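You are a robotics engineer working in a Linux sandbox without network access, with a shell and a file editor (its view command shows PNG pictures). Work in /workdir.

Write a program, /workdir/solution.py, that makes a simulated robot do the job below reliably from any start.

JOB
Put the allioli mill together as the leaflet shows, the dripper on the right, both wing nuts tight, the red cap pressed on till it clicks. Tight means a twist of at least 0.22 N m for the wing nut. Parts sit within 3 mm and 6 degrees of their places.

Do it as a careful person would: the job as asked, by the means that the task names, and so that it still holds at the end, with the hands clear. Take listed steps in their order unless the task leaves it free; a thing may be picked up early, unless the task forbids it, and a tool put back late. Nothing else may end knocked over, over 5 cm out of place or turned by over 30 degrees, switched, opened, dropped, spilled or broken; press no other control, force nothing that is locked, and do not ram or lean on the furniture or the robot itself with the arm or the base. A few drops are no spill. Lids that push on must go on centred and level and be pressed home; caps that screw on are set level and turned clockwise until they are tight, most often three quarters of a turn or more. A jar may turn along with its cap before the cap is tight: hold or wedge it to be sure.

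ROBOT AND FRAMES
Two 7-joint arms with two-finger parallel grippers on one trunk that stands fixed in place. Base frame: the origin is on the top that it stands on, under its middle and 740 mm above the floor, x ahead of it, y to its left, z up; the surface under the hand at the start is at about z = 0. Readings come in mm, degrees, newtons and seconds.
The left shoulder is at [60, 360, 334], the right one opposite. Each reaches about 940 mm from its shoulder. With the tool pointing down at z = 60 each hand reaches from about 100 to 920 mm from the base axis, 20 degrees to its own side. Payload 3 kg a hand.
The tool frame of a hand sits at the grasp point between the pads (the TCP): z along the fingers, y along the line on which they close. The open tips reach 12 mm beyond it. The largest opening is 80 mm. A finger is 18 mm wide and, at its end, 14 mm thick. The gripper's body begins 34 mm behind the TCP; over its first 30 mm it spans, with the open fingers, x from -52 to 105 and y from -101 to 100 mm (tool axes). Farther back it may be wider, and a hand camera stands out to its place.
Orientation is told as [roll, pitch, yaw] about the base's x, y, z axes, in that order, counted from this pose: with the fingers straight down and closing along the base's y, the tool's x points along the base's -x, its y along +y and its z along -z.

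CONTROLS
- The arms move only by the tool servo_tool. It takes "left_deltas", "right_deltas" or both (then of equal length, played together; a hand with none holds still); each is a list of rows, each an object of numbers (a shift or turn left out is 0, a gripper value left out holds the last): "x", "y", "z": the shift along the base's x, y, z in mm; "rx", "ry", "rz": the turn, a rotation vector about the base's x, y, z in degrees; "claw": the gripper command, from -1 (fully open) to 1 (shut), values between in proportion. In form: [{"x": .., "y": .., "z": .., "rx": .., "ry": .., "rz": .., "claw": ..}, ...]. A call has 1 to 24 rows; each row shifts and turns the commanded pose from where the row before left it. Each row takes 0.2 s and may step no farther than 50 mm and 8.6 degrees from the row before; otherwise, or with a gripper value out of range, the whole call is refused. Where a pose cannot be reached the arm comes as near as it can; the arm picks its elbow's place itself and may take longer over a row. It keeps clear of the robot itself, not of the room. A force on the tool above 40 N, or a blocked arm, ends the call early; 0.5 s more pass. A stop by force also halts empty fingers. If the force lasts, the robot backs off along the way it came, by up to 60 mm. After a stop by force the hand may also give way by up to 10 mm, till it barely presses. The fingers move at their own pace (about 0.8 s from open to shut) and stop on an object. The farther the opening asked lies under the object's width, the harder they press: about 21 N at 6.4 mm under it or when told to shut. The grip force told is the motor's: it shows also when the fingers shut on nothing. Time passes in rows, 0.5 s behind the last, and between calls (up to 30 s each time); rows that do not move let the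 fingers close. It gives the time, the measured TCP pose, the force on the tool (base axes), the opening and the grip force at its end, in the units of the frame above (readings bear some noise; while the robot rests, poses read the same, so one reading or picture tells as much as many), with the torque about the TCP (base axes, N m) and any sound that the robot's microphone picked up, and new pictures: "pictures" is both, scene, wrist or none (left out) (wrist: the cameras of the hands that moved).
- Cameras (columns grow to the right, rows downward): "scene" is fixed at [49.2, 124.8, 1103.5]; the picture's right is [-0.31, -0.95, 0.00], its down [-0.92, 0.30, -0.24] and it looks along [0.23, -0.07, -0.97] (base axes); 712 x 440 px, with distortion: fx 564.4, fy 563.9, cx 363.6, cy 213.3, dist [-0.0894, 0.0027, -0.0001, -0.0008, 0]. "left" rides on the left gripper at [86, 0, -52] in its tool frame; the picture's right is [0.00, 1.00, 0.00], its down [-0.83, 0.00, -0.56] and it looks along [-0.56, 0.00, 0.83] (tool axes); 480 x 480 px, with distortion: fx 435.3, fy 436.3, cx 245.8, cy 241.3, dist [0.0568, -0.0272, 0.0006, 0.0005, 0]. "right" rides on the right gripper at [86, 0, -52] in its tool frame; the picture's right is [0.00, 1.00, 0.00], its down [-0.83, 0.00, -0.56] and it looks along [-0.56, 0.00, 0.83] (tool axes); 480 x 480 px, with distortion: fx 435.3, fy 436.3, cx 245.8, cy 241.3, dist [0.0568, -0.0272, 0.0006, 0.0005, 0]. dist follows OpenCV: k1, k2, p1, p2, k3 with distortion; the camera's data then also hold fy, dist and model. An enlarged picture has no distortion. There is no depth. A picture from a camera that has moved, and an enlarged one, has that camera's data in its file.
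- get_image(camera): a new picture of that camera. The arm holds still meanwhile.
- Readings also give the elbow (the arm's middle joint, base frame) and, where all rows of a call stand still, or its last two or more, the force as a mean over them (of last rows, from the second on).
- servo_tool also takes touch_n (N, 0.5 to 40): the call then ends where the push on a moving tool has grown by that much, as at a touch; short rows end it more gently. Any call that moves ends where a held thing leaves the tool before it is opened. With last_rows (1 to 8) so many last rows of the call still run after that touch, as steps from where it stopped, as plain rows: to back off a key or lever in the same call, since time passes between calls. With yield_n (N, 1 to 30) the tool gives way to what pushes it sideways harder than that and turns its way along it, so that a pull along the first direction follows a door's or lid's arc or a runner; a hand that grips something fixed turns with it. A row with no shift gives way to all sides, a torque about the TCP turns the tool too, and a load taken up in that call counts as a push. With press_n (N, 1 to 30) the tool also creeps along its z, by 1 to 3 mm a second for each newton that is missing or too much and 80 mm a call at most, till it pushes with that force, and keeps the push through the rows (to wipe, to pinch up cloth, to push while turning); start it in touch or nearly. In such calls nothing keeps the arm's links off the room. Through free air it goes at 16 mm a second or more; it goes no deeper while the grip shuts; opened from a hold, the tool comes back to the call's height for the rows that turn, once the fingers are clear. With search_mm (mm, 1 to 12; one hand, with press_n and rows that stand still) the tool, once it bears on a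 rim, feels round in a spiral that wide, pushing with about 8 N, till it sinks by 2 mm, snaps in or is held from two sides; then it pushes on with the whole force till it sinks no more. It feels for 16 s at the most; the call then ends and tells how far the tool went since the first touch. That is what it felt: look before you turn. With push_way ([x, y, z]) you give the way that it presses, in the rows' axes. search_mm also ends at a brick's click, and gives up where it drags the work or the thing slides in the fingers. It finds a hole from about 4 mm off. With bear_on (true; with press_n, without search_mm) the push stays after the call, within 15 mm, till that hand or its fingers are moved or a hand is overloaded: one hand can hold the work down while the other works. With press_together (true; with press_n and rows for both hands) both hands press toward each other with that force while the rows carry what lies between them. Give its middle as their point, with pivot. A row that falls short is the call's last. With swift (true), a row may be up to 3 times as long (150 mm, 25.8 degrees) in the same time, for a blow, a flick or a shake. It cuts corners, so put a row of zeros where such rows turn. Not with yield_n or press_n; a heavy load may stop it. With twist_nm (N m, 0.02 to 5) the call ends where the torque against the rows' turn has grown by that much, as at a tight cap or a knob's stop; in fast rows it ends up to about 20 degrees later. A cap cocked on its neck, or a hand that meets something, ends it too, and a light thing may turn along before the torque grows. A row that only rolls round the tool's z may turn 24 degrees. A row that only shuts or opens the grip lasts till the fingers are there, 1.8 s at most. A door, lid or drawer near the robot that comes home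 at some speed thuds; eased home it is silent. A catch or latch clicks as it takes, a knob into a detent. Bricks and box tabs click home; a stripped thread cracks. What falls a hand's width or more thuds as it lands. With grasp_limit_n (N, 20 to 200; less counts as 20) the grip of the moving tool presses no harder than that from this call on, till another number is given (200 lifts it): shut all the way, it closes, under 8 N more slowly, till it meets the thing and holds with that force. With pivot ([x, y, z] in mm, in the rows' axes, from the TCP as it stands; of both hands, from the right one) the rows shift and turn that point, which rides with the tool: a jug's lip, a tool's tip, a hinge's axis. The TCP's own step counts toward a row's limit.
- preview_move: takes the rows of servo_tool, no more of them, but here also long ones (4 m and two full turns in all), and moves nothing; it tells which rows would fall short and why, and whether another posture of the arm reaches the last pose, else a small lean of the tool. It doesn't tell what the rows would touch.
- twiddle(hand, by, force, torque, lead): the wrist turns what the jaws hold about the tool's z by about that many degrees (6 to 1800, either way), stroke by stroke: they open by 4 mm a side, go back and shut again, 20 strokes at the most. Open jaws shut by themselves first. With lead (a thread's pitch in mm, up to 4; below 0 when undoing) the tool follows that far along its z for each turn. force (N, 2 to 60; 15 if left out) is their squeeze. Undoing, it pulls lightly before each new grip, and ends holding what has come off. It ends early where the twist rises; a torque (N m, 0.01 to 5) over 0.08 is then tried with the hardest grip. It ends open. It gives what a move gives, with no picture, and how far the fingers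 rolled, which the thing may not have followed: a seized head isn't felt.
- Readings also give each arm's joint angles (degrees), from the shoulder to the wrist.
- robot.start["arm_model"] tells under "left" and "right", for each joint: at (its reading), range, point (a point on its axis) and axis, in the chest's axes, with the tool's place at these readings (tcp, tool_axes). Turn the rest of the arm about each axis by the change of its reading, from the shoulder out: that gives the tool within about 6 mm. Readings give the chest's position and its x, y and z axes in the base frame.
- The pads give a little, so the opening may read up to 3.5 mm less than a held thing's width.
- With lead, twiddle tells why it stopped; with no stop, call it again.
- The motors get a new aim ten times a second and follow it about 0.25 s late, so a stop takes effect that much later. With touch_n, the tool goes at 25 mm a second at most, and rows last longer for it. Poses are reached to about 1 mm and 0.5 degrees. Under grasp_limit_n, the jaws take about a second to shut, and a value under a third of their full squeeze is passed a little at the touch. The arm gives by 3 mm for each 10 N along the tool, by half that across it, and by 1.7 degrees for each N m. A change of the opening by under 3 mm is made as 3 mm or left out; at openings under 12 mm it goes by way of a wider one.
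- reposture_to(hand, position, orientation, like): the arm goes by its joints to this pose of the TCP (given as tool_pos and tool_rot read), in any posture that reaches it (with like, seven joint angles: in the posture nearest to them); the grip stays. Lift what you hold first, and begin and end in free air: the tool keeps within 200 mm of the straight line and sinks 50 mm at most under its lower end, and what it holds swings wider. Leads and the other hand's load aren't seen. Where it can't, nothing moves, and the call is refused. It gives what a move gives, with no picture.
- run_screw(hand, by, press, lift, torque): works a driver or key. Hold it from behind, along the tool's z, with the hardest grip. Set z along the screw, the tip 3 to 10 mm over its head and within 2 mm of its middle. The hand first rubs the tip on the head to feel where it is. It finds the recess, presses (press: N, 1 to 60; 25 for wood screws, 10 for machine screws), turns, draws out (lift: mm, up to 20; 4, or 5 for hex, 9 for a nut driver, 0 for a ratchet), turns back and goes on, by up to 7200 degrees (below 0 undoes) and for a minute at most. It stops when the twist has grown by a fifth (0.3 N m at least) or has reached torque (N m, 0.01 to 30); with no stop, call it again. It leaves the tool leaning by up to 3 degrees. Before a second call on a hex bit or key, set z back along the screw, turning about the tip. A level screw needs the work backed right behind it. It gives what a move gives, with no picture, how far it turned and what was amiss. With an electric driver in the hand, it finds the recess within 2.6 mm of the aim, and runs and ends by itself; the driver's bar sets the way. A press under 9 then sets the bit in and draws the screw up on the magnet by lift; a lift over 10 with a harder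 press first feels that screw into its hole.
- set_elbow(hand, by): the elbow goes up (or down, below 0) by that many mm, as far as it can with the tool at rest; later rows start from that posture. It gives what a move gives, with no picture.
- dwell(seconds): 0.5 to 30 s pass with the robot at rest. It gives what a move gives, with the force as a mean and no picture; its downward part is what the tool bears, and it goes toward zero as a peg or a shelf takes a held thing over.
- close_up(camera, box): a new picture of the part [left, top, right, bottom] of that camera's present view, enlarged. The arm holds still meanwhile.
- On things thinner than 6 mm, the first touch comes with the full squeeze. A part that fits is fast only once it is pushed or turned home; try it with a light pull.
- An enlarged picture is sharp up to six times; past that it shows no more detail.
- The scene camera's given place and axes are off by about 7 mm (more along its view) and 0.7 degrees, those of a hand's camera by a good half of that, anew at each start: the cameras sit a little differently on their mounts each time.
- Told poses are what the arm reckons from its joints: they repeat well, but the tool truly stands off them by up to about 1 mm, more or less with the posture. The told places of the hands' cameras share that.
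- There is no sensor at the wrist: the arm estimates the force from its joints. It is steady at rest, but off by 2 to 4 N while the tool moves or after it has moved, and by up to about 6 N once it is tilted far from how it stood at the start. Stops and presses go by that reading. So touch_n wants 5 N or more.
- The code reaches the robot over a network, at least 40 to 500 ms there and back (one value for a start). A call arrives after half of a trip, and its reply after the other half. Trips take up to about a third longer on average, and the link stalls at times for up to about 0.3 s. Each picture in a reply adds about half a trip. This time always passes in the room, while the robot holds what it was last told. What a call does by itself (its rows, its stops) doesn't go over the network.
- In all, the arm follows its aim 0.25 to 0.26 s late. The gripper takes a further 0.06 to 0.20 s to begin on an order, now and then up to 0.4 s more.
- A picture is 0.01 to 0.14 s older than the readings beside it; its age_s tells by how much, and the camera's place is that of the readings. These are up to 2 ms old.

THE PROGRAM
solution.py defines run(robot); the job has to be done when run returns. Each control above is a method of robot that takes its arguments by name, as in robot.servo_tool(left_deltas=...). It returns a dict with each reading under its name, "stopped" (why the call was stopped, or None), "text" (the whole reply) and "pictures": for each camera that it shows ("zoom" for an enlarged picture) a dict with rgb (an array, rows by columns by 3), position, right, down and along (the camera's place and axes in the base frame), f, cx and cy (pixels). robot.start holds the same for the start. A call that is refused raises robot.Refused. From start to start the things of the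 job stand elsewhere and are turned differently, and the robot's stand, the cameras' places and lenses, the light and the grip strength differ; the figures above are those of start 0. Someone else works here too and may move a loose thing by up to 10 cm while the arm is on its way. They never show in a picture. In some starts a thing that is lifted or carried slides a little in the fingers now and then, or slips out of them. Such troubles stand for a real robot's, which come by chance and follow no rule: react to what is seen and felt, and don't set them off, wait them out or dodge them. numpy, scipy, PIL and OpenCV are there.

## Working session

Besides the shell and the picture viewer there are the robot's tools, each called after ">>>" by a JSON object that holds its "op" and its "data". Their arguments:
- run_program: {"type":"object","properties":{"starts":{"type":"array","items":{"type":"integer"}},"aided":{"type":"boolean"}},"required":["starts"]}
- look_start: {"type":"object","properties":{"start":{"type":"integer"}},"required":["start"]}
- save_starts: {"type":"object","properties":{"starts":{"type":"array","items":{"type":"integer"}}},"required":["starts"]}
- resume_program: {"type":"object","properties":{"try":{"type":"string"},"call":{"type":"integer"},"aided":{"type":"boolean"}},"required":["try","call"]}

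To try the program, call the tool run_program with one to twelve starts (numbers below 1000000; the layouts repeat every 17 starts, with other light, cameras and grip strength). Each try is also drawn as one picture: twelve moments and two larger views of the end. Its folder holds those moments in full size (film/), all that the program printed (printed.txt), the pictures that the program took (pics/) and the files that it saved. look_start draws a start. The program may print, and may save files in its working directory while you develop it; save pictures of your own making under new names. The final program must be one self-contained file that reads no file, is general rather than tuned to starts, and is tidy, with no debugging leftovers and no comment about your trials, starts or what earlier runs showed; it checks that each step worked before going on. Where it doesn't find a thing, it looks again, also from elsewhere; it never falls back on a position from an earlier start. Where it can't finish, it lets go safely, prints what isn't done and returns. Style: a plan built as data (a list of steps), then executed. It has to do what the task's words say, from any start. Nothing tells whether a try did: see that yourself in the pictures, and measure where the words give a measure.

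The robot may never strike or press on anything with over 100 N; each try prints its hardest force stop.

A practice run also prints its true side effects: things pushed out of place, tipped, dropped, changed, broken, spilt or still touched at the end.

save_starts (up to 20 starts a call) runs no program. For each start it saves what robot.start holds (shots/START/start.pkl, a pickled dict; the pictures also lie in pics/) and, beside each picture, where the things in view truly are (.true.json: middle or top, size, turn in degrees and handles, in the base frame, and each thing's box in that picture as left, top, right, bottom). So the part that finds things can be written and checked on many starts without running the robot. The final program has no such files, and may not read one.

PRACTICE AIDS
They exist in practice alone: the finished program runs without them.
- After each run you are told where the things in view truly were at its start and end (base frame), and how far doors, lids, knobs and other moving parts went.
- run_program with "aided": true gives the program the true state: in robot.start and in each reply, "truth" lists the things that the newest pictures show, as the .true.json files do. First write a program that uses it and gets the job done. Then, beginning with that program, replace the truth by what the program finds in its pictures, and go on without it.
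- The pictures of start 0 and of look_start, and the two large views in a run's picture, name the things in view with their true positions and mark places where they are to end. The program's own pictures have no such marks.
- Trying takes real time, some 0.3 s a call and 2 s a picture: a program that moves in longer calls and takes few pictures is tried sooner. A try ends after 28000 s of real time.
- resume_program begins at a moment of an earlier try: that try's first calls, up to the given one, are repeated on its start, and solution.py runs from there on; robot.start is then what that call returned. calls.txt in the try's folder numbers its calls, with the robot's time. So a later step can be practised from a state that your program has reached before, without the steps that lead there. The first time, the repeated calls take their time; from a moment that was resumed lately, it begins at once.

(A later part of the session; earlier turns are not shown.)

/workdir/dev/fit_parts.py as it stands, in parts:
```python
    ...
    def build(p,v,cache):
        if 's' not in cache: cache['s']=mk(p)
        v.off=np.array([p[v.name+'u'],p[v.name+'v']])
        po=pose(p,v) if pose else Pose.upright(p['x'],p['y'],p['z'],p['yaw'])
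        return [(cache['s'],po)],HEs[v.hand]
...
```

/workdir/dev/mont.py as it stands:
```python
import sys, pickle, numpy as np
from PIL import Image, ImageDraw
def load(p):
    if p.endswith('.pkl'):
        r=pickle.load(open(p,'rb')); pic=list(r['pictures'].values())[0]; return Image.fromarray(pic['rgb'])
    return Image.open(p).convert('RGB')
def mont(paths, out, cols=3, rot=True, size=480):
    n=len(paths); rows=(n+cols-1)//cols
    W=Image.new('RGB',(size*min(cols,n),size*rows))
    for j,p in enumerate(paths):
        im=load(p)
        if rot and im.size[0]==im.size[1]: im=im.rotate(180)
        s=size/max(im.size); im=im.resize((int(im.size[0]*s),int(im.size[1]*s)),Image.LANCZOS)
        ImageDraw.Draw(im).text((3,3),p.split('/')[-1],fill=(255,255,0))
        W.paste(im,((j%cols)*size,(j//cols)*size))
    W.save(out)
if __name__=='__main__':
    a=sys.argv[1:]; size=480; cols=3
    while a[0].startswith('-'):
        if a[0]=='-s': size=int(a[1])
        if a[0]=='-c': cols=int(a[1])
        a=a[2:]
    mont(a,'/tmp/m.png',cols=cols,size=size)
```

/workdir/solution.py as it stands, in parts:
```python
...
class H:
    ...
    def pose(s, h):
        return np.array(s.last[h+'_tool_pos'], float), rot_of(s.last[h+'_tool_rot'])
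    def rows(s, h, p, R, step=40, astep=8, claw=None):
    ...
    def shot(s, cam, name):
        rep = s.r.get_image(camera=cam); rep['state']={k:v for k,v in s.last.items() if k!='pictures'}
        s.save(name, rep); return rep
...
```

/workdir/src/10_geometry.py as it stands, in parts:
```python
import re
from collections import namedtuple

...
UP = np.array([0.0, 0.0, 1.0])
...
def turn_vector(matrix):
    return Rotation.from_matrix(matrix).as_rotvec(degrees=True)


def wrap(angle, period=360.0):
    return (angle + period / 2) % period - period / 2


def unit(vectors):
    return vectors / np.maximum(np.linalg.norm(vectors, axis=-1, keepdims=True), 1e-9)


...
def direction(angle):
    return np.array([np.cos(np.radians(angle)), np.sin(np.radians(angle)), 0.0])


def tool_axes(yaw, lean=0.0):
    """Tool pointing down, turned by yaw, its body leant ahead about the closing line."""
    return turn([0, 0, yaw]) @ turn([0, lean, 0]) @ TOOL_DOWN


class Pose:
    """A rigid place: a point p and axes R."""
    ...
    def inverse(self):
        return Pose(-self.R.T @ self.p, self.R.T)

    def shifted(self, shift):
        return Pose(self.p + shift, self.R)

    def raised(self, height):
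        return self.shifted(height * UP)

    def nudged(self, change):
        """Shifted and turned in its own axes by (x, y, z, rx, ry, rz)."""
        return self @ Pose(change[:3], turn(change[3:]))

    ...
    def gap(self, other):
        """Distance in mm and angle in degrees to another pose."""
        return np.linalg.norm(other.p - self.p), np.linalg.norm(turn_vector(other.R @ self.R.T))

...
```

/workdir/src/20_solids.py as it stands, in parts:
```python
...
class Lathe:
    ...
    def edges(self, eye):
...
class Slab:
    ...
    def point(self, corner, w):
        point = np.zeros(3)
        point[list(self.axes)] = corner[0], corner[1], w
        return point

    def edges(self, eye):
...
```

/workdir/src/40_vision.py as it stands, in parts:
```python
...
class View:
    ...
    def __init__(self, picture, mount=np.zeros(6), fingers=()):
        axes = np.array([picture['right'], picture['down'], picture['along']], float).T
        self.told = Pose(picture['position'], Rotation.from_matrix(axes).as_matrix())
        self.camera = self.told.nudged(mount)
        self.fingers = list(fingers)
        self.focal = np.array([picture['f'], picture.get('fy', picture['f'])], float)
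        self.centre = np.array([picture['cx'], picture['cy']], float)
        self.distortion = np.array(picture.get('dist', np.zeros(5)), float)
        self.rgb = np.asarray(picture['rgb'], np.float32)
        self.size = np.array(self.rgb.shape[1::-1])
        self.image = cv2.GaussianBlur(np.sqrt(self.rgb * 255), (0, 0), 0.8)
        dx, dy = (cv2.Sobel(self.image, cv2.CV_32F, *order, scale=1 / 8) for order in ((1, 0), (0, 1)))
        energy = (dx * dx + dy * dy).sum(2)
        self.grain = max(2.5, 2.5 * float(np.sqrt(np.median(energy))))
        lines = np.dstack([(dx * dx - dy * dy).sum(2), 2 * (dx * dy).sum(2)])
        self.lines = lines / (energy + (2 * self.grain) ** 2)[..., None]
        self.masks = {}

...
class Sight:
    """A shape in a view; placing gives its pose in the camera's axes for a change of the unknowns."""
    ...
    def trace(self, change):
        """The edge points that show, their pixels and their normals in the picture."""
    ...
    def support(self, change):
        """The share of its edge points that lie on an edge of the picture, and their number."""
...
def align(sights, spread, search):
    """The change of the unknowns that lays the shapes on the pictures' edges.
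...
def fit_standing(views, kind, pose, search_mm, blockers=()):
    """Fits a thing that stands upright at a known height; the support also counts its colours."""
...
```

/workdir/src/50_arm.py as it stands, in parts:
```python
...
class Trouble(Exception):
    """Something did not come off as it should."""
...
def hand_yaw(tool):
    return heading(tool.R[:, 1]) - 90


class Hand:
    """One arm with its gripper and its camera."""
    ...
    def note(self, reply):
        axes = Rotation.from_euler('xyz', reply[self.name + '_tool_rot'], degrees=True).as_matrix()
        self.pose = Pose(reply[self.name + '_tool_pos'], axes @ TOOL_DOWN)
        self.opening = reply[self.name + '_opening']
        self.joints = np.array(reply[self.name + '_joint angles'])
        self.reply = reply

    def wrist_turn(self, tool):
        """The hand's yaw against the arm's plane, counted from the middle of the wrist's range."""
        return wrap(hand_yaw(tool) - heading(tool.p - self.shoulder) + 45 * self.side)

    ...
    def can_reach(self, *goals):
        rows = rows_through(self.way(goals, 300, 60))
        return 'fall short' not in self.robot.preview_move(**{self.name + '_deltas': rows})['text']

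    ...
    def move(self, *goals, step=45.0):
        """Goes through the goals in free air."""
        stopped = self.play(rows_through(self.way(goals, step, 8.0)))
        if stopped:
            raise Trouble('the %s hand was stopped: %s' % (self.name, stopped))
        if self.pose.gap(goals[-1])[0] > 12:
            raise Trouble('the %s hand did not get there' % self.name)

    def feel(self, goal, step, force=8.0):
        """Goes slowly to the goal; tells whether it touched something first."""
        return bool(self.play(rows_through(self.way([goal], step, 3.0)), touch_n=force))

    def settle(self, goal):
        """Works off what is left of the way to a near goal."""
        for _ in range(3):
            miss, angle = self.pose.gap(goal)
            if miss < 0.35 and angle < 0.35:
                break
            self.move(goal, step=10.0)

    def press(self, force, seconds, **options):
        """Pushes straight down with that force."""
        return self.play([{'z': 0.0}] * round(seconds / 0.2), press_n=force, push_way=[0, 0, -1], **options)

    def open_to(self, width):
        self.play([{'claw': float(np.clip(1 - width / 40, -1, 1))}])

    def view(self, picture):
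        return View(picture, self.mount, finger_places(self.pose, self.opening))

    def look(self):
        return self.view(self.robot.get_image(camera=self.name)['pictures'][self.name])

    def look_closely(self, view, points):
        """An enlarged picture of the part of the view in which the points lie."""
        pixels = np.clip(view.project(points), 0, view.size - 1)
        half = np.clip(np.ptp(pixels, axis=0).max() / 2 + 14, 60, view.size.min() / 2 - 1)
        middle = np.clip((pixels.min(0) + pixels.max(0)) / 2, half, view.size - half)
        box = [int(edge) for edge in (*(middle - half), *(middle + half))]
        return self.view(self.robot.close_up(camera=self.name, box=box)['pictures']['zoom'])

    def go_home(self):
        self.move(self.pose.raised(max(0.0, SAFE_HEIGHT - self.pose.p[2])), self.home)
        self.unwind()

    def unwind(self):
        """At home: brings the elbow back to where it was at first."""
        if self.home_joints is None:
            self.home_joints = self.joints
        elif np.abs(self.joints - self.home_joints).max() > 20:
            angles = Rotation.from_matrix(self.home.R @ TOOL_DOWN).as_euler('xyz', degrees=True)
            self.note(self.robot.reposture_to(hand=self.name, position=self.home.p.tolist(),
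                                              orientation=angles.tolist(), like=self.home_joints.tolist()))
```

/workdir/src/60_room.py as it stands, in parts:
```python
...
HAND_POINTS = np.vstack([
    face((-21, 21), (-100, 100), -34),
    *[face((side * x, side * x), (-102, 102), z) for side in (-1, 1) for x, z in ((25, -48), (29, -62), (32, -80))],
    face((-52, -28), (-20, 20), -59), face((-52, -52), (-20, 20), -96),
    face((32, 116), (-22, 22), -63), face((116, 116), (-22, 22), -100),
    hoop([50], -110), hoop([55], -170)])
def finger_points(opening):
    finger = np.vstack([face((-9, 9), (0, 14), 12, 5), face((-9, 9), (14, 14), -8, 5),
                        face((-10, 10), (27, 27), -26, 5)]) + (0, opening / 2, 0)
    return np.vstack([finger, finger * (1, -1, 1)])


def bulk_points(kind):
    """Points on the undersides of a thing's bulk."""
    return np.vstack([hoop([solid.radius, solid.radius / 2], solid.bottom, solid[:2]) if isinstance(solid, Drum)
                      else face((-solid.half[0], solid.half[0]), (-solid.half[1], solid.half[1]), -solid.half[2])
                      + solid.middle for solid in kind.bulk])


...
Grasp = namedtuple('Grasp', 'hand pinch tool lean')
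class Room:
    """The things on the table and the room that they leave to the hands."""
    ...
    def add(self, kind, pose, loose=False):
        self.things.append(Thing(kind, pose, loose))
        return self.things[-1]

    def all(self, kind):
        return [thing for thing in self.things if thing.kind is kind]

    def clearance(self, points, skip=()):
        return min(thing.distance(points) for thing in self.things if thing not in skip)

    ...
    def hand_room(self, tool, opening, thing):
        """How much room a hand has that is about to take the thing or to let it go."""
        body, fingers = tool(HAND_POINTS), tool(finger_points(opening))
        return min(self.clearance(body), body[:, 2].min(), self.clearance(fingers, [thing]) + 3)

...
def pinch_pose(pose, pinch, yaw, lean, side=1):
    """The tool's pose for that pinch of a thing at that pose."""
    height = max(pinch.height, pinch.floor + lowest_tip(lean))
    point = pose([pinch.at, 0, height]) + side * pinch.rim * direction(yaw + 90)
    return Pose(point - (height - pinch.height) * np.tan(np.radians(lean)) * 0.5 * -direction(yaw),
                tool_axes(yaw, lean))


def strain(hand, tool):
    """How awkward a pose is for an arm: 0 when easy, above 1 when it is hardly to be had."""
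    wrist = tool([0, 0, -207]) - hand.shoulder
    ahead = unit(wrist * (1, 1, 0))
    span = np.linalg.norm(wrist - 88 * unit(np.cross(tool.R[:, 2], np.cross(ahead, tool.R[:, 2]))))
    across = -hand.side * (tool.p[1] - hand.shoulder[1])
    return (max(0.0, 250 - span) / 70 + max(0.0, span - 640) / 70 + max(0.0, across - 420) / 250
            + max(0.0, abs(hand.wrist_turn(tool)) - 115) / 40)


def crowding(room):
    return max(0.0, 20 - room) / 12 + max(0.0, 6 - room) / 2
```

```bash
cd /workdir && python - <<'E'
p='src/60_room.py'; s=open(p).read()
i=s.index("    point = pose([pinch.at"); j=s.index("def strain")
s=s[:i]+"    return Pose(pose([pinch.at, 0, height]) + side * pinch.rim * direction(yaw + 90), tool_axes(yaw, lean))\n\n\n"+s[j:]
open(p,'w').write(s)
E
cat > src/70_skills.py <<'E'


# ------------------------------------------------------------------ skills

CAMERA_AT, CAMERA_ALONG = np.array([86.0, 0.0, -52.0]), np.array([-0.56, 0.0, 0.83])
DOWNWARD_LEAN = 34.0
OVERVIEW_HEIGHT = 410.0
HOVER = 60.0
LOOK_GAP = 14.0


def looking_at(point, yaw, lean, distance):
    """The tool's pose that has the hand camera look at the point."""
    axes = tool_axes(yaw, lean)
    return Pose(point - axes @ (CAMERA_AT + distance * CAMERA_ALONG), axes)


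def upright(pose):
    return Pose.upright(*pose.p, pose.yaw)


def backed_off(tool, distance):
    return tool.nudged([0, 0, -distance, 0, 0, 0])


class Fitter:
    """Finds the parts, fetches them and fits them, keeping track of where everything is."""

    def __init__(self, robot):
        self.hands = {name: Hand(robot, name) for name in ('left', 'right')}
        self.room = Room(self.hands.values())
        self.base = None
        self.fitted = {}

    # ---- finding things

    def survey(self):
        """Finds the mill's base, calibrates both hand cameras on it and maps the table."""
        for hand in self.hands.values():
            hand.home = Pose([380, 320 * hand.side, OVERVIEW_HEIGHT], tool_axes(0, DOWNWARD_LEAN))
            hand.move(hand.pose.raised(max(0.0, OVERVIEW_HEIGHT - hand.pose.p[2])), hand.home)
        self.find_base()
        views = []
        for hand in self.hands.values():
            self.calibrate(hand)
            hand.move(Pose(self.base.pose.p + (40, 0, OVERVIEW_HEIGHT), tool_axes(0, 20)))
            views.append(hand.look())
            hand.home = Pose(self.base.pose.p + (80, 300 * hand.side, OVERVIEW_HEIGHT), hand.home.R)
            hand.go_home()
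            views.append(hand.look())
        for match in seek(views, LEAFLET, self.base.pose.p + (300, 0, 0), 260):
            self.room.add(LEAFLET, match.pose)
        for kind, count in ((HOLDER, 1), (MORTAR, 1), (RING, 1), (BRIDGE, 1), (BEATER, 1), (DRIPPER, 1),
                            (LID, 1), (CRANK, 1), (NUT, 2), (CAP, 1)):
            self.discover(kind, count, views[1::2]) or self.discover(kind, count, views[::2])

    def find_base(self):
        hand = self.hands['left']
        for x, y in ((360, 30), (360, 200), (360, -120), (480, 30)):
            hand.move(Pose([x, y, OVERVIEW_HEIGHT], hand.home.R))
            for match in seek([hand.look()], BASE, (x - 60, y), 240):
                self.base = self.room.add(BASE, Pose.upright(*match.pose.p, wrap(match.pose.yaw + 90, 180) - 90))
                return
        raise Trouble("the mill's base was not found")

    def calibrate(self, hand):
        """Finds how the camera sits on the hand, and where the base stands as this arm reckons."""
        base = self.base.pose
        views = []
        for yaw, lean, distance in ((20, 15, 290), (-45, 30, 260), (-90, 0, 280), (-135, -10, 320), (-180, 10, 280)):
            hand.move(looking_at(base([0, 0, 60]), yaw * hand.side, lean, distance))
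            views.append(hand.look())

        def standing(change):
            return base.nudged([*change[6:9], 0, 0, change[9]])

        sights = [Sight(view, BASE.shape, lambda change, told=view.told:
                        told.nudged(change[:6]).inverse() @ standing(change), sunk=BASE.sunk) for view in views]
        change = align(sights, (4, 4, 5, 0.5, 0.5, 0.5, 10, 10, 0.5, 2), 22)
        if np.median([sight.support(change)[0] for sight in sights]) < FOUND:
            raise Trouble('the %s camera does not show the base clearly' % hand.name)
        hand.mount = change[:6]
        hand.mill = self.base.pose = standing(change)

    def discover(self, kind, count, views):
        """Looks for things of that kind that are not on the map; tells whether all are there now."""
        def is_free(pose):
            points = pose(kind.tints[0][1].mean(0) * (1, 1, 0))[None]
            return all(thing.distance(points) > 3 for thing in self.room.things
                       if not (kind.rest and thing.kind in (HOLDER, BRIDGE_REST)))

        missing = count - len(self.room.all(kind))
        for match in seek(views, kind, self.base.pose.p, 560, missing, is_free=is_free) if missing else ():
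            self.room.add(kind, match.pose, loose=bool(kind.pinches))
            if kind is BRIDGE and not self.room.all(BRIDGE_REST):
                self.room.add(BRIDGE_REST, match.pose.raised(-BRIDGE.rest))
        return len(self.room.all(kind)) == count

    def relocate(self, thing, views, search_mm):
        """Updates a standing thing's place from the views; tells whether it is there."""
        blockers = self.room.blockers(thing.pose.p, [thing])
        match = fit_standing(views, thing.kind, thing.pose, search_mm, blockers)
        if match.support > FOUND:
            thing.pose = match.pose
        return match.support > FOUND

    def locate(self, kind, count, hand):
        """A loose thing of that kind, freshly seen from above."""
        for spot in ((0, 0), (-50, -120), (60, 100), (60, -250), (-30, 60), (0, -450)):
            hand.move(hand.home.shifted((spot[0], spot[1] * hand.side, 0)))
            views = [hand.look()]
            for thing in self.room.all(kind):
                if thing.loose and not self.relocate(thing, views, 6):
                    self.room.things.remove(thing)
            self.discover(kind, count, views)
            for thing in self.room.all(kind):
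                if thing.loose:
                    return thing
        raise Trouble('the %s was not found' % kind.name)

    # ---- fetching

    def grasps(self, thing, fitting_hand):
        """Ways to take the thing, the best first."""
        options = []
        for hand in self.hands.values():
            for pinch in thing.kind.pinches:
                yaws = np.add(pinch.yaws, thing.pose.yaw) if pinch.yaws else range(0, 360, 15)
                for yaw, lean, side in product(yaws, (0, -20, 15, 30, 42, 55), (1, -1) if pinch.rim else (1,)):
                    tool = pinch_pose(thing.pose, pinch, yaw, lean, side)
                    grasp = Grasp(hand, pinch, tool, lean)
                    cost = 2 * strain(hand, tool) + abs(lean) / 40 + 1.5 * (not fits_directly(grasp, thing, fitting_hand))
                    if cost < 8:
                        room = self.room.hand_room(tool, opening_for(pinch), thing)
                        if room > 2:
                            options.append((cost + crowding(room) + abs(hand.wrist_turn(tool) - 0) / 900, grasp))
        return [grasp for _, grasp in sorted(options, key=lambda option: option[0])]

    def approach(self, thing, fitting_hand):
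        """Brings the best suited hand above the thing; returns its grasp."""
        for grasp in self.grasps(thing, fitting_hand)[:60]:
            hand = grasp.hand
            inward = 4 * unit((hand.shoulder - grasp.tool.p) * (1, 1, 0))
            route = self.room.route(hand, backed_off(grasp.tool, HOVER), then=[grasp.tool.shifted(inward)])
            if route:
                self.work_with(hand)
                hand.open_to(opening_for(grasp.pinch))
                hand.move(*route)
                return grasp
        raise Trouble('the %s is out of reach' % thing.kind.name)

    def work_with(self, hand):
        """Has the other hand wait at home, and takes the base's place as this one reckons it."""
        for other in self.hands.values():
            if other is not hand and other.pose.gap(other.home)[0] > 30:
                self.retire(other)
        self.base.pose = hand.mill

    def retire(self, hand):
        route = self.room.route(hand, hand.home)
        hand.move(*route) if route else hand.go_home()
        hand.unwind()

    def pick(self, thing, fitting_hand):
        """Takes the thing and lifts it a little; returns the grasp."""
        grasp = self.approach(thing, fitting_hand)
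        hand, pinch, planned = grasp.hand, grasp.pinch, thing.pose
        within = planned.inverse() @ grasp.tool
        if not self.relocate(thing, [hand.look()], 8) or thing.pose.gap(planned)[0] > 12:
            raise Trouble('the %s is not where it was' % thing.kind.name)
        tool = thing.pose @ within
        hand.move(backed_off(tool, 35), step=15.0)
        if hand.feel(tool, 5.0):
            raise Trouble('the fingers met something beside the %s' % thing.kind.name)
        if not self.relocate(thing, [hand.look()], 3):
            print('   (not seen between the fingers)')
        hand.settle(thing.pose @ within)
        hand.open_to(0)
        if not -4.5 < hand.opening - pinch.width < 4:
            raise Trouble('the %s is not between the fingers (%.1f)' % (thing.kind.name, hand.opening))
        hand.load, hand.grip = thing, hand.pose.inverse() @ thing.pose
        if not pinch.rim:
            hand.grip.p[1] -= hand.grip([pinch.at, 0, pinch.height])[1]
        hand.move(hand.pose.raised(12), step=6.0)
        return grasp

    def study_load(self, hand, view):
        """Measures how the held thing sits in the fingers; returns the views used."""
        kind = hand.load.kind
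        pose = hand.pose @ hand.grip
        points = pose(kind.shape.edges(np.zeros(3))[0])
        views = [view, hand.look_closely(view, np.vstack([points, points - (LOOK_GAP + 8) * UP]))]
        match = fit(views[1:], kind.shape, pose, (1.5, 1, 1.5, 1.5, 2.5, 2), 4, about=hand.pose)
        if match.support < FOUND:
            raise Trouble('the %s is not seen in the hand' % kind.name)
        hand.grip = hand.pose.inverse() @ match.pose
        return views

    def carry(self, hand, goal, then=()):
        """Brings the held thing to that pose."""
        route = self.room.route(hand, goal @ hand.grip.inverse(), [pose @ hand.grip.inverse() for pose in then])
        if route:
            hand.move(*route, step=30.0)
        return bool(route)

    def let_go(self, hand, pinch, pose):
        """Opens the fingers on a thing that rests at that pose and draws back."""
        hand.load.pose, hand.load = pose, None
        hand.open_to(opening_for(pinch))
        hand.move(backed_off(hand.pose, 15), step=7.5)
        hand.move(backed_off(hand.pose, HOVER - 15), step=25.0)

    def free_spots(self, hand, fitting_hand, pinch):
        """Poses on the table from which the held thing can be taken properly, the best first."""
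        thing = hand.load
        kind, options = thing.kind, []
        bulk = bulk_points(kind)
        for x, y in product(range(-100, 181, 20), range(-420, 421, 20)):
            place = Pose(self.base.pose.p * (1, 1, 0) + (x, y, 0))
            cost = 3 * strain(fitting_hand, Pose(place.p + 80 * UP, tool_axes(0))) + thing.pose.gap(place)[0] / 400
            if cost < 2 and self.room.clearance(place.p[None], [thing]) > 50:
                for swing in (-30, 0, 30):
                    pose = place @ Pose.upright(0, 0, 0, thing.pose.yaw + swing)
                    tool = pose @ hand.grip.inverse()
                    room = min(self.room.clearance(pose(bulk), [thing]) / 3,
                               self.room.clearance(tool(HAND_POINTS), [thing]),
                               self.room.clearance(tool(finger_points(opening_for(pinch))), [thing]))
                    if room > 5:
                        options.append((cost + 2 * strain(hand, tool) + crowding(room) + abs(swing) / 300, pose))
        return [pose for _, pose in sorted(options, key=lambda option: option[0])]

    def set_aside(self, hand, fitting_hand, pinch):
        """Puts the held thing down where it is easy to take."""
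        for pose in self.free_spots(hand, fitting_hand, pinch)[:20]:
            if self.carry(hand, pose.raised(LOOK_GAP), then=[pose]):
                self.study_load(hand, hand.look())
                hand.feel(pose.raised(-1.0) @ hand.grip.inverse(), 2.0, force=6.0)
                self.let_go(hand, pinch, pose)
                return
        raise Trouble('there is no free spot for the %s' % hand.load.kind.name)

    def fetch(self, step):
        """Ends with the step's part in the step's hand, held the way that it is fitted."""
        hand = self.hands[step.hand]
        for _ in range(3):
            self.work_with(hand)
            self.retire(hand)
            thing = self.locate(step.kind, step.count, hand)
            grasp = self.pick(thing, hand)
            if fits_directly(grasp, thing, hand):
                return thing
            self.set_aside(grasp.hand, hand, grasp.pinch)
        raise Trouble('the %s cannot be taken upright' % step.kind.name)

    # ---- fitting

    def seat_of(self, step):
        """Where the step's part belongs, given where the part under it is."""
        under = self.fitted[step.onto] if step.onto else self.base
        return Pose(under.pose(step.at), self.base.pose.R if step.kind is CRANK and False else under.pose.R)

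    def bring(self, step, hand):
        """Carries the part to just above its seat; returns the part's turn against the seat."""
        seat = self.seat_of(step)
        options = []
        for swing in np.arange(0, 360, 15 if step.spins else step.kind.period):
            pose = seat.nudged([0, 0, 0, 0, 0, swing])
            tool = pose @ hand.grip.inverse()
            room = min(self.room.clearance(tool(HAND_POINTS), [hand.load]),
                       self.room.clearance(tool(finger_points(opening_for(step.kind.pinches[0]))),
                                           [hand.load, self.fitted.get(step.onto)]) + 3)
            askew = abs(wrap(hand_yaw(tool) - self.base.pose.yaw - step.facing))
            options.append((2 * strain(hand, tool) + crowding(room) + askew / 30, swing, pose))
        for _, swing, pose in sorted(options)[:8]:
            if self.carry(hand, pose.raised(step.depth + LOOK_GAP), then=[pose]):
                return swing
        raise Trouble('the seat of the %s is out of reach' % step.kind.name)

    def aim(self, step, hand, swing):
        """Measures part and seat in one picture; returns the tool's pose that seats the part."""
        views = self.study_load(hand, hand.look())
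        under = self.fitted[step.onto] if step.onto else self.base
        blockers = self.room.blockers(under.pose.p, [under, hand.load]) + [(hand.load.kind.shape, hand.pose @ hand.grip)]
        match = fit(views, under.kind.shape, under.pose, (1, 1, 0, 0, 0, 3 if under.kind is BEATER else 0), 2.5, blockers)
        if match.support > FOUND and match.seen > 40:
            under.pose = match.pose
        return self.seat_of(step).nudged([0, 0, 0, 0, 0, swing]) @ hand.grip.inverse()

    def insert(self, step, hand):
        swing = self.bring(step, hand)
        for _ in range(3):
            goal = self.aim(step, hand, swing)
            hand.move(goal.raised(step.depth + 3), step=6.0)
            hand.settle(goal.raised(step.depth + 3))
            if step.depth > 30:
                hand.feel(goal.raised(8), 4.0, force=6.0)
            hand.feel(goal.raised(-2.5), 2.0, force=6.0)
            short = hand.pose.p[2] - goal.p[2]
            print('   short %.1f' % short, hand.reply['stopped'])
            if short < step.slack:
                return self.seat_of(step).nudged([0, 0, 0, 0, 0, swing])
            hand.move(goal.raised(step.depth + LOOK_GAP), step=8.0)
        raise Trouble('the %s does not go into its place' % step.kind.name)

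    def perform(self, step):
        thing = self.fetch(step)
        hand = self.hands[step.hand]
        seat = self.insert(step, hand)
        if step.finish:
            seat = step.finish(self, hand, seat)
        self.let_go(hand, step.kind.pinches[0], seat)
        thing.loose = False
        self.fitted[step.name] = thing

    def screw_down(self, hand, seat):
        return seat

    def press_home(self, hand, seat):
        hand.press(15, 3)
        return seat


def opening_for(pinch):
    return min(80.0, pinch.width + 2 * pinch.margin)


def fits_directly(grasp, thing, fitting_hand):
    return grasp.hand is fitting_hand and grasp.lean == 0 and grasp.pinch is thing.kind.pinches[0]
E
cat > src/80_plan.py <<'E'


# -------------------------------------------------------------------- plan

Step = namedtuple('Step', 'name kind hand onto at depth facing spins slack finish count',
                  defaults=(True, 2.0, None, 1))

PLAN = [
    Step('mortar', MORTAR, 'left', None, (0, 0, 16), depth=9, facing=0),
    Step('splash ring', RING, 'left', 'mortar', (0, 0, 55), depth=7, facing=0),
    Step('bridge', BRIDGE, 'left', None, (0, 0, POST_TOP), depth=26, facing=0, spins=False),
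    Step('left wing nut', NUT, 'right', None, (-POST_X, 0, STUD_TOP - 2), depth=2, facing=90, slack=3,
         finish=Fitter.screw_down, count=2),
    Step('right wing nut', NUT, 'right', None, (POST_X, 0, STUD_TOP - 2), depth=2, facing=90, slack=3,
         finish=Fitter.screw_down, count=2),
    Step('beater', BEATER, 'right', 'bridge', (0, 0, -69), depth=83, facing=135, spins=False),
    Step('dripper', DRIPPER, 'right', 'bridge', (DRIPPER_X, 0, -8), depth=22, facing=180),
    Step('dripper lid', LID, 'right', 'dripper', (0, 0, 55), depth=7, facing=180, slack=7, finish=Fitter.press_home),
    Step('crank', CRANK, 'right', 'beater', (0, 0, 142), depth=22, facing=180, spins=False),
    Step('red cap', CAP, 'right', 'beater', (0, 0, 152), depth=12, facing=180, slack=10, finish=Fitter.press_home),
]


def run(robot):
    fitter = Fitter(robot)
    fitter.survey()
    for step in PLAN:
        print(step.name)
        fitter.perform(step)
    for hand in fitter.hands.values():
        fitter.retire(hand)
E
sed -i 's/^from collections import namedtuple/from collections import namedtuple\nfrom itertools import product/' src/10_geometry.py
cat > dev/suffix.py <<'E'


# ======== dev only
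import pickle as _pk, time as _tm, os as _os, traceback as _tb
_LOG=open('log.txt','w'); _N=[0]; _ST={'t':0,'truth':None,'call':0,'pic':0}
def _log(*a):
    _LOG.write('[%3d %5.0f] '%(_ST['call'],_ST['t'])+' '.join(str(x) for x in a)+'\n'); _LOG.flush()
_print=print
def print(*a):
    _log('>>',*a)
    if not str(a[0]).startswith(' '): _print(*a)
def _r(v,n=1): return np.round(np.asarray(v,float),n).tolist()
_fit=fit; _QUIET=[0]
def _overlay(view,shape,pose,blockers,sunk,name):
    im=cv2.resize(view.rgb.astype(np.uint8),None,fx=1.5,fy=1.5,interpolation=cv2.INTER_CUBIC)
    s=Sight(view,shape,lambda c:view.camera.inverse()@pose,blockers,sunk); _,px,_=s.trace(None)
    for u in px: cv2.circle(im,tuple(np.round(((u+0.5)*1.5-0.5)*4).astype(int)),3,(255,0,255),-1,cv2.LINE_AA,2)
    cv2.imwrite(name,im[::-1,::-1,::-1],[1,88])
def _name(shape):
    return next((k for k,v in globals().items() if (isinstance(v,Kind) and v.shape is shape) or v is shape),'x')
def fit(views, shape, pose, spread, search_mm, blockers=(), sunk=-1.0, about=None):
    m=_fit(views,shape,pose,spread,search_mm,blockers,sunk,about)
    if not _QUIET[0]:
        _N[0]+=1; nm=_name(shape); ab=about or pose
        _overlay(views[-1],shape,m.pose,blockers,sunk,'f%03d_%s.jpg'%(_N[0],nm))
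        _pk.dump(dict(views=[v.raw for v in views],shape=nm,pose=(pose.p,pose.R),spread=spread,search=search_mm,blockers=[(_name(s),p.p,p.R) for s,p in blockers],sunk=sunk,about=about and (about.p,about.R),truth=_ST['truth']),open('f%03d.pkl'%_N[0],'wb'))
        _log('  fit f%03d'%_N[0],nm,'p',_r(m.pose.p),'yaw %.1f tilt %.1f'%(m.pose.yaw,m.pose.tilt),'d',_r(ab.R.T@(m.pose.p-pose.p)),_r(ab.R.T@turn_vector(m.pose.R@pose.R.T)),'sup %.2f n %d'%(m.support,m.seen))
    return m
_seek=seek
def seek(views,kind,*a,**k):
    _QUIET[0]+=1; t=_tm.time(); ms=_seek(views,kind,*a,**k); _QUIET[0]-=1
    _log('  seek',kind.name,[(_r(m.pose.p),round(m.pose.yaw),round(m.support,2)) for m in ms],'%.1fs'%(_tm.time()-t)); return ms
_view=Hand.view
def _v(self,picture):
    v=_view(self,picture); v.raw=(_ST['picfile'],{k:x for k,x in picture.items() if k!='rgb'},self.mount.copy(),self.pose.p,self.pose.R,self.opening); return v
Hand.view=_v
class _Spy:
    def __init__(s,r): s.r=r; s.start=r.start; s.Refused=r.Refused
    def __getattr__(s,n):
        def f(**k):
            rep=getattr(s.r,n)(**k); _ST['call']+=1
            if rep.get('truth'): _ST['truth']=rep['truth']
            if 't' in rep: _ST['t']=rep['t']
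            for c,p in (rep.get('pictures') or {}).items():
                _ST['pic']+=1; _ST['picfile']='p%03d.png'%_ST['pic']; cv2.imwrite(_ST['picfile'],np.asarray(p['rgb'])[...,::-1])
            h=k.get('hand') or ('left' if 'left_deltas' in k else 'right')
            extra=[l for l in rep['text'].split('\n') if not re.match(r'(t:|left_|right_|chest|left joints|right joints|taken)',l)]
            opts={a:b for a,b in k.items() if 'deltas' not in a and a not in('position','orientation','like','push_way')}
            if n=='preview_move':
                if 'fall short' in rep['text']: _log('   preview',h,rep['text'][:170].replace('\n',' '))
            elif h+'_tool_pos' in rep and 'camera' not in k:
                _log('   ',n[:5],h[0],len(k.get(h+'_deltas',[])),opts or '',rep[h+'_tool_pos'],rep[h+'_tool_rot'],'F',rep[h+'_ft_force'],'Mz',rep[h+'_moment'][2],'op',rep[h+'_opening'],rep['stopped'] or '',' | '.join(extra)[:300])
            return rep
        return f
def _wrap(cls,name,show):
    g=getattr(cls,name)
    def f(self,*a,**k):
        t=_tm.time(); r=g(self,*a,**k); _log(' '+name,show(self,r,*a),'%.1fs'%(_tm.time()-t)); return r
    setattr(cls,name,f)
_wrap(Fitter,'calibrate',lambda s,r,h:(h.name,_r(h.mount,2),_r(h.mill.p,2),round(h.mill.yaw,2)))
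_wrap(Fitter,'approach',lambda s,g,th,*a:(th.kind.name,g.hand.name,'pinch',th.kind.pinches.index(g.pinch),'yaw',round(hand_yaw(g.tool)),'lean',g.lean,'room %.1f strain %.2f'%(s.room.hand_room(g.tool,opening_for(g.pinch),th),strain(g.hand,g.tool))))
_run=run
def run(robot):
    try: _run(_Spy(robot))
    except Exception: _log(_tb.format_exc()); _print(_tb.format_exc()[-400:])
E
cat > dev/build.sh <<'E'
#!/bin/bash
# build.sh [final | extra.py]
cd /workdir
if [ "$1" = final ]; then cat src/*.py > solution.py; else cat src/*.py dev/suffix.py $1 > solution.py; fi
python -c "import ast;ast.parse(open('solution.py').read());exec(open('solution.py').read().replace(\"open('log.txt','w')\",\"open('/tmp/log.txt','w')\"))"
E
chmod +x dev/build.sh
cat > /tmp/x.py <<'E'
PLAN=PLAN[:4]
E
dev/build.sh /tmp/x.py
```

```text
(no output)
```

>>> {"op": "run_program", "data": {"starts": [3], "aided": true}}

```text
start 3: the program ran to its end; ended at 89 s after 63 calls; force stops 0; side effects: am mortar is still touched; picture: runs/010_start3/film.png
truly, at the start (base frame, mm): small yellow mortar middle [226.0, 226.0, 31.0], turned -80.0 degrees; splash ring middle [223.0, 378.0, 13.0], turned -79.0 degrees; mill bridge middle [438.0, 266.0, 21.0], turned -87.0 degrees; amber oil dripper middle [474.0, -254.0, 47.0], turned -100.0 degrees; dripper lid middle [308.0, -289.0, 12.0], turned -97.0 degrees; beater middle [459.0, -337.0, 97.0], turned -100.0 degrees; green crank middle [359.0, -401.0, 20.0], turned -93.0 degrees; wing nut middle [210.0, -148.0, 11.0], turned -139.0 degrees; wing nut middle [451.0, -100.0, 11.0], turned -48.0 degrees; red hub cap middle [292.0, -187.0, 9.0], turned -71.0 degrees; allioli mill leaflet middle [602.0, 84.0, 133.0],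 turned -89.0 degrees; beater holder middle [466.0, -298.0, 49.0], turned -100.0 degrees; bridge rest middle [438.0, 266.0, 7.0], turned -87.0 degrees
truly, at the end (base frame, mm): small yellow mortar middle [303.0, -5.0, 64.0], turned -111.0 degrees; splash ring middle [223.0, 378.0, 13.0], turned -79.0 degrees; mill bridge middle [438.0, 266.0, 21.0], turned -87.0 degrees; amber oil dripper middle [474.0, -254.0, 47.0], turned -100.0 degrees; dripper lid middle [308.0, -289.0, 12.0], turned -97.0 degrees; beater middle [459.0, -337.0, 97.0], turned -100.0 degrees; green crank middle [359.0, -401.0, 20.0], turned -93.0 degrees; wing nut middle [210.0, -148.0, 11.0], turned -139.0 degrees; wing nut middle [451.0, -100.0, 11.0], turned -48.0 degrees; red hub cap middle [292.0, -187.0, 9.0], turned -71.0 degrees; allioli mill leaflet middle [602.0, 84.0, 133.0], turned -89.0 degrees; beater holder middle [466.0, -298.0, 49.0], turned -100.0 degrees; bridge rest middle [438.0, 266.0, 7.0], turned -87.0 degrees
mortar
on.py", line 1213, in perform
    seat = self.insert(step, hand)
  File "solution.py", line 1197, in insert
    goal = self.aim(step, hand, swing)
  File "solution.py", line 1186, in aim
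    views = self.study_load(hand, hand.look())
  File "solution.py", line 1100, in study_load
    raise Trouble('the %s is not seen in the hand' % kind.name)
<run_path>.Trouble: the mortar is not seen in the hand
```

```bash
cd /workdir/runs/010_start3 && cat log.txt | cut -c1-220; python ../../dev/mont.py -s 500 -c 3 f*.jpg
```

```text
[  1     2]     servo l 8  [380.2, 319.9, 410.9] [-0.1, 33.6, 0.2] F [0.4, -1.5, 0.4] Mz -0.33 op 79.9  
[  2     4]     servo r 7  [380.0, -320.6, 410.1] [0.2, 33.6, -0.1] F [1.5, -0.5, 1.4] Mz 0.09 op 79.9  
[  3     7]     servo l 7  [359.6, 30.2, 409.3] [0.1, 34.5, -0.3] F [0.4, 0.2, 0.9] Mz -0.38 op 79.9  
[  4     7]   seek base [([305.8, -4.9, 0.0], 90, np.float32(0.9))] 0.2s
[  5     9]     servo l 4  [282.7, -13.0, 262.4] [-0.2, 14.9, 20.1] F [-0.7, -2.2, 0.6] Mz -0.16 op 79.9  
[  7    12]     servo l 9  [327.9, -26.7, 231.1] [0.3, 30.1, -45.1] F [-0.5, -0.7, 0.7] Mz -0.1 op 79.9  
[  9    14]     servo l 7  [305.2, 65.2, 240.7] [0.1, -0.3, -90.1] F [0.7, -1.4, -1.1] Mz 0.04 op 79.9  
[ 11    17]     servo l 6  [397.5, 86.7, 253.8] [-0.6, -9.9, -134.8] F [-1.8, -2.1, -1.3] Mz -0.21 op 79.9  
[ 13    19]     servo l 7  [343.7, -5.4, 250.7] [0.2, 10.2, -180.0] F [0.9, -3.0, 0.3] Mz -0.1 op 79.9  
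[ 14    19]  calibrate ('left', [5.67, -1.78, 0.02, 0.34, -0.12, -0.1], [301.04, 0.01, 0.12], -89.68) 6.4s
[ 15    26]     servo l 23  [341.5, -0.0, 409.1] [0.2, 20.0, 0.1] F [-1.6, -2.9, -1.3] Mz -0.4 op 79.9  
[ 17    28]     servo l 8  [380.7, 300.1, 409.6] [-0.7, 34.0, -0.1] F [-0.6, -2.1, 0.6] Mz -0.19 op 79.9  
[ 19    31]     servo r 9  [276.8, 10.0, 262.7] [-0.5, 15.5, -20.1] F [-1.1, -2.7, -0.1] Mz 0.01 op 79.9  
[ 21    34]     servo r 9  [323.3, 21.1, 232.2] [0.6, 29.8, 45.3] F [0.2, -2.4, 1.7] Mz -0.12 op 79.9  
[ 23    37]     servo r 7  [300.8, -70.6, 240.6] [-0.4, 0.1, 90.2] F [1.6, -0.8, -0.6] Mz 0.04 op 79.9  
[ 25    39]     servo r 6  [392.3, -91.1, 254.1] [0.1, -10.2, 134.9] F [-0.6, -2.2, -0.1] Mz 0.07 op 79.9  
[ 27    41]     servo r 7  [338.4, 0.5, 249.8] [0.0, 10.1, 179.9] F [-3.4, -2.6, 0.6] Mz 0.09 op 79.9  
[ 28    41]  calibrate ('right', [0.4, 2.81, 3.56, -0.25, 0.29, 0.11], [301.14, 0.89, 0.22], -89.94) 5.7s
[ 29    48]     servo r 23  [341.1, 0.3, 411.1] [-0.1, 20.2, -0.4] F [1.4, -2.0, 0.3] Mz 0.02 op 79.9  
[ 31    50]     servo r 8  [380.4, -299.8, 410.2] [0.6, 33.8, 0.5] F [0.0, -0.1, 1.1] Mz 0.07 op 79.9  
[ 32    50]   seek leaflet [([602.9, 84.2, 0.0], -89, np.float32(0.94))] 0.4s
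[ 32    50]   seek holder [([467.5, -298.1, 0.0], -101, np.float32(0.8))] 0.5s
[ 32    50]   seek mortar [([228.5, 225.7, 0.0], 0, np.float32(0.89))] 0.3s
[ 32    50]   seek splash ring [([224.0, 377.9, 0.0], 0, np.float32(0.93))] 0.3s
[ 32    50]   seek bridge [([439.8, 266.7, 14.0], -87, np.float32(0.82))] 0.7s
[ 32    50]   seek beater [([459.7, -337.2, 15.0], 78, np.float32(0.89))] 1.0s
[ 32    50]   seek dripper [([475.3, -253.7, 16.0], 0, np.float32(0.95))] 0.2s
[ 32    50]   seek dripper lid [([309.5, -288.5, 0.0], 0, np.float32(0.91))] 0.2s
[ 32    50]   seek crank [([359.0, -424.8, 0.0], -93, np.float32(0.81))] 0.6s
[ 32    50]   seek wing nut [([451.5, -99.8, 0.0], 132, np.float32(0.94)), ([210.8, -148.0, 0.0], 41, np.float32(0.86))] 0.5s
[ 32    50]   seek red cap [([293.4, -187.5, 0.0], 0, np.float32(0.71))] 0.2s
[ 32    50] >> mortar
[ 33    57]     servo l 2  [381.0, 299.4, 410.6] [0.3, 34.1, -0.2] F [-0.2, -2.4, -0.7] Mz -0.32 op 79.9  
[ 34    58]     servo l 1  [380.8, 300.0, 409.7] [0.2, 34.1, 0.3] F [0.0, -2.2, -0.7] Mz -0.34 op 79.9  
[ 35    58]   fit f001 MORTAR p [228.5, 225.7, 0.0] yaw 0.0 tilt 0.0 d [0.0, 0.0, 0.0] [0.0, 0.0, 0.0] sup 0.92 n 246
[ 37    62]     servo l 1  [380.8, 300.0, 409.7] [0.2, 34.1, 0.3] F [0.0, -2.2, -0.7] Mz -0.34 op 26.5  
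[ 38    68]     servo l 18  [270.3, 202.8, 113.7] [0.0, -0.1, -120.2] F [0.6, -2.4, 1.3] Mz 0.01 op 26.5  
[ 38    68]  approach ('mortar', 'left', 'pinch', 0, 'yaw', -120, 'lean', 0, 'room 25.0 strain 0.86') 4.8s
[ 39    68]   fit f002 MORTAR p [226.9, 226.6, 0.0] yaw 0.0 tilt 0.0 d [-1.6, 0.9, 0.0] [0.0, 0.0, 0.0] sup 0.66 n 161
[ 40    69]     servo l 2  [268.8, 202.5, 88.3] [0.0, -0.2, -120.2] F [-0.7, -1.5, 0.4] Mz -0.11 op 26.5  
[ 41    72]     servo l 8 {'touch_n': 8.0} [268.9, 202.1, 53.0] [0.0, -0.2, -119.7] F [-0.2, -2.9, 0.7] Mz -0.14 op 26.5  
[ 42    72]   fit f003 MORTAR p [228.0, 225.4, 0.0] yaw 0.0 tilt 0.0 d [1.1, -1.2, 0.0] [0.0, 0.0, 0.0] sup 0.50 n 82
[ 42    72] >>    (not seen between the fingers)
[ 43    73]     servo l 1  [268.7, 203.2, 53.3] [-0.3, 0.2, -120.1] F [-0.2, -2.3, 0.4] Mz -0.08 op 26.5  
[ 44    74]     servo l 1  [268.7, 202.0, 53.0] [0.4, 0.1, -120.1] F [-0.2, -2.6, -0.8] Mz 0.01 op 26.5  
[ 45    75]     servo l 1  [268.2, 202.9, 53.1] [0.0, -0.2, -119.6] F [0.0, -3.2, -1.4] Mz 0.02 op 26.5  
[ 46    76]     servo l 1  [267.6, 203.2, 54.1] [-1.2, -0.3, -119.4] F [-2.3, -4.4, 2.5] Mz 0.07 op 9.2  
[ 47    77]     servo l 2  [267.9, 203.4, 64.3] [-0.6, -0.1, -119.6] F [-0.6, -1.1, -0.3] Mz 0.02 op 6.8  
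[ 48    77]    preview left left hand would fall short: row 2 (row 2: the arm would meet the robot's body; short by 98.0 mm and 14.0 degrees; another posture of the arm reaches the last pose)
[ 49    77]    preview left left hand would fall short: row 2 (row 2: the arm would meet the robot's body; short by 108.0 mm and 15.0 degrees; another posture of the arm reaches the last pose)
[ 50    77]    preview left left hand would fall short: row 2 (row 2: the arm would meet the robot's body; short by 102.0 mm and 7.0 degrees; another posture of the arm reaches the last pose)
[ 51    77]    preview left left hand would fall short: row 2 (row 2: the arm would meet the robot's body; short by 103.0 mm and 7.0 degrees; another posture of the arm reaches the last pose)
[ 52    77]    preview left left hand would fall short: row 2 (row 2: the arm would meet the robot's body; short by 118.0 mm and 0.0 degrees; another posture of the arm reaches the last pose)
[ 53    77]    preview left left hand would fall short: row 2 (row 2: the arm would meet the robot's body; short by 95.0 mm and 0.0 degrees; another posture of the arm reaches the last pose)
[ 54    77]    preview left left hand would fall short: row 2 (row 2: the arm would meet the robot's body; short by 109.0 mm and 7.0 degrees; another posture of the arm reaches the last pose)
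[ 55    77]    preview left left hand would fall short: row 2 (row 2: the arm would meet the robot's body; short by 109.0 mm and 7.0 degrees; another posture of the arm reaches the last pose)
[ 56    77]    preview left left hand would fall short: row 2 (row 2: the arm would meet the robot's body; short by 99.0 mm and 22.0 degrees; another posture of the arm reaches the last pose)
[ 57    77]    preview left left hand would fall short: row 2 (row 2: the arm would meet the robot's body; short by 102.0 mm and 22.0 degrees; another posture of the arm reaches the last pose)
[ 58    77]    preview left left hand would fall short: row 3 (row 3: the arm would meet the robot's body; short by 96.0 mm and 30.0 degrees; another posture of the arm reaches the last pose)
[ 59    77]    preview left left hand would fall short: row 3 (row 3: the arm would meet the robot's body; short by 94.0 mm and 30.0 degrees; another posture of the arm reaches the last pose)
[ 61    88]     servo l 18  [324.6, -41.7, 93.4] [-0.5, -0.2, -149.2] F [-1.6, -2.3, -2.3] Mz -0.06 op 6.8  
[ 63    88]   fit f004 MORTAR p [300.1, 0.7, 39.3] yaw -30.3 tilt 0.7 d [0.2, -2.7, -0.5] [0.3, -0.6, 0.5] sup 0.32 n 86
[ 63    88] Traceback (most recent call last):
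  File "solution.py", line 1328, in run
    try: _run(_Spy(robot))
         ~~~~^^^^^^^^^^^^^
  File "solution.py", line 1262, in run
    fitter.perform(step)
    ~~~~~~~~~~~~~~^^^^^^
  File "solution.py", line 1213, in perform
    seat = self.insert(step, hand)
  File "solution.py", line 1197, in insert
    goal = self.aim(step, hand, swing)
  File "solution.py", line 1186, in aim
    views = self.study_load(hand, hand.look())
  File "solution.py", line 1100, in study_load
    raise Trouble('the %s is not seen in the hand' % kind.name)
<run_path>.Trouble: the mortar is not seen in the hand
```

View /tmp/m.png

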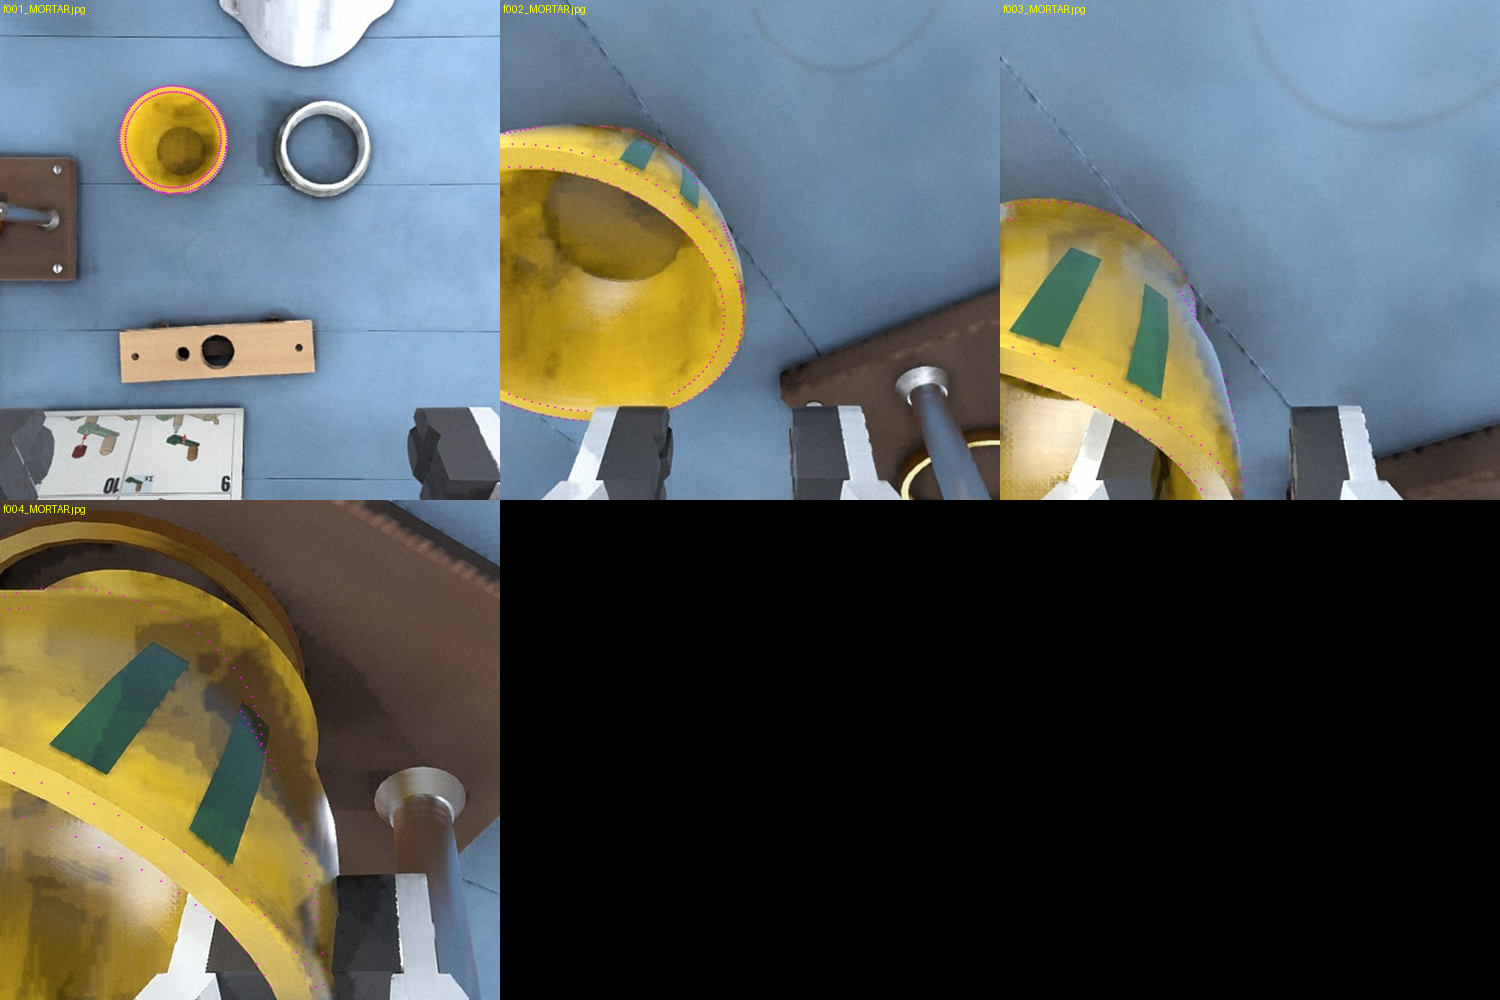

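```bash
cd /workdir/runs/010_start3 && python -c "
import pickle
d=pickle.load(open('f004.pkl','rb'))
print([t for t in d['truth'] if 'mortar' in t['name']]); print(d['views'][0][3:])
"; ls film
```

```text
[{'name': 'small yellow mortar', 'centre': [303.0, -5.0, 64.0], 'size': [104.0, 104.0, 62.0], 'yaw': -111.0, 'tilt': 10, 'foot_top_z': [21.0, 108.0]}]
(array([324.6, -41.7,  93.4]), array([[ 0.85895466,  0.5119972 , -0.00746658],
       [ 0.51203975, -0.85894279,  0.00570845],
       [-0.00349065, -0.00872648, -0.99995583]]), 6.8)
00_0s.png
01_7s.png
02_17s.png
03_26s.png
04_31s.png
05_48s.png
06_57s.png
07_68s.png
08_73s.png
09_78s.png
10_88s.png
11_89s.png
```

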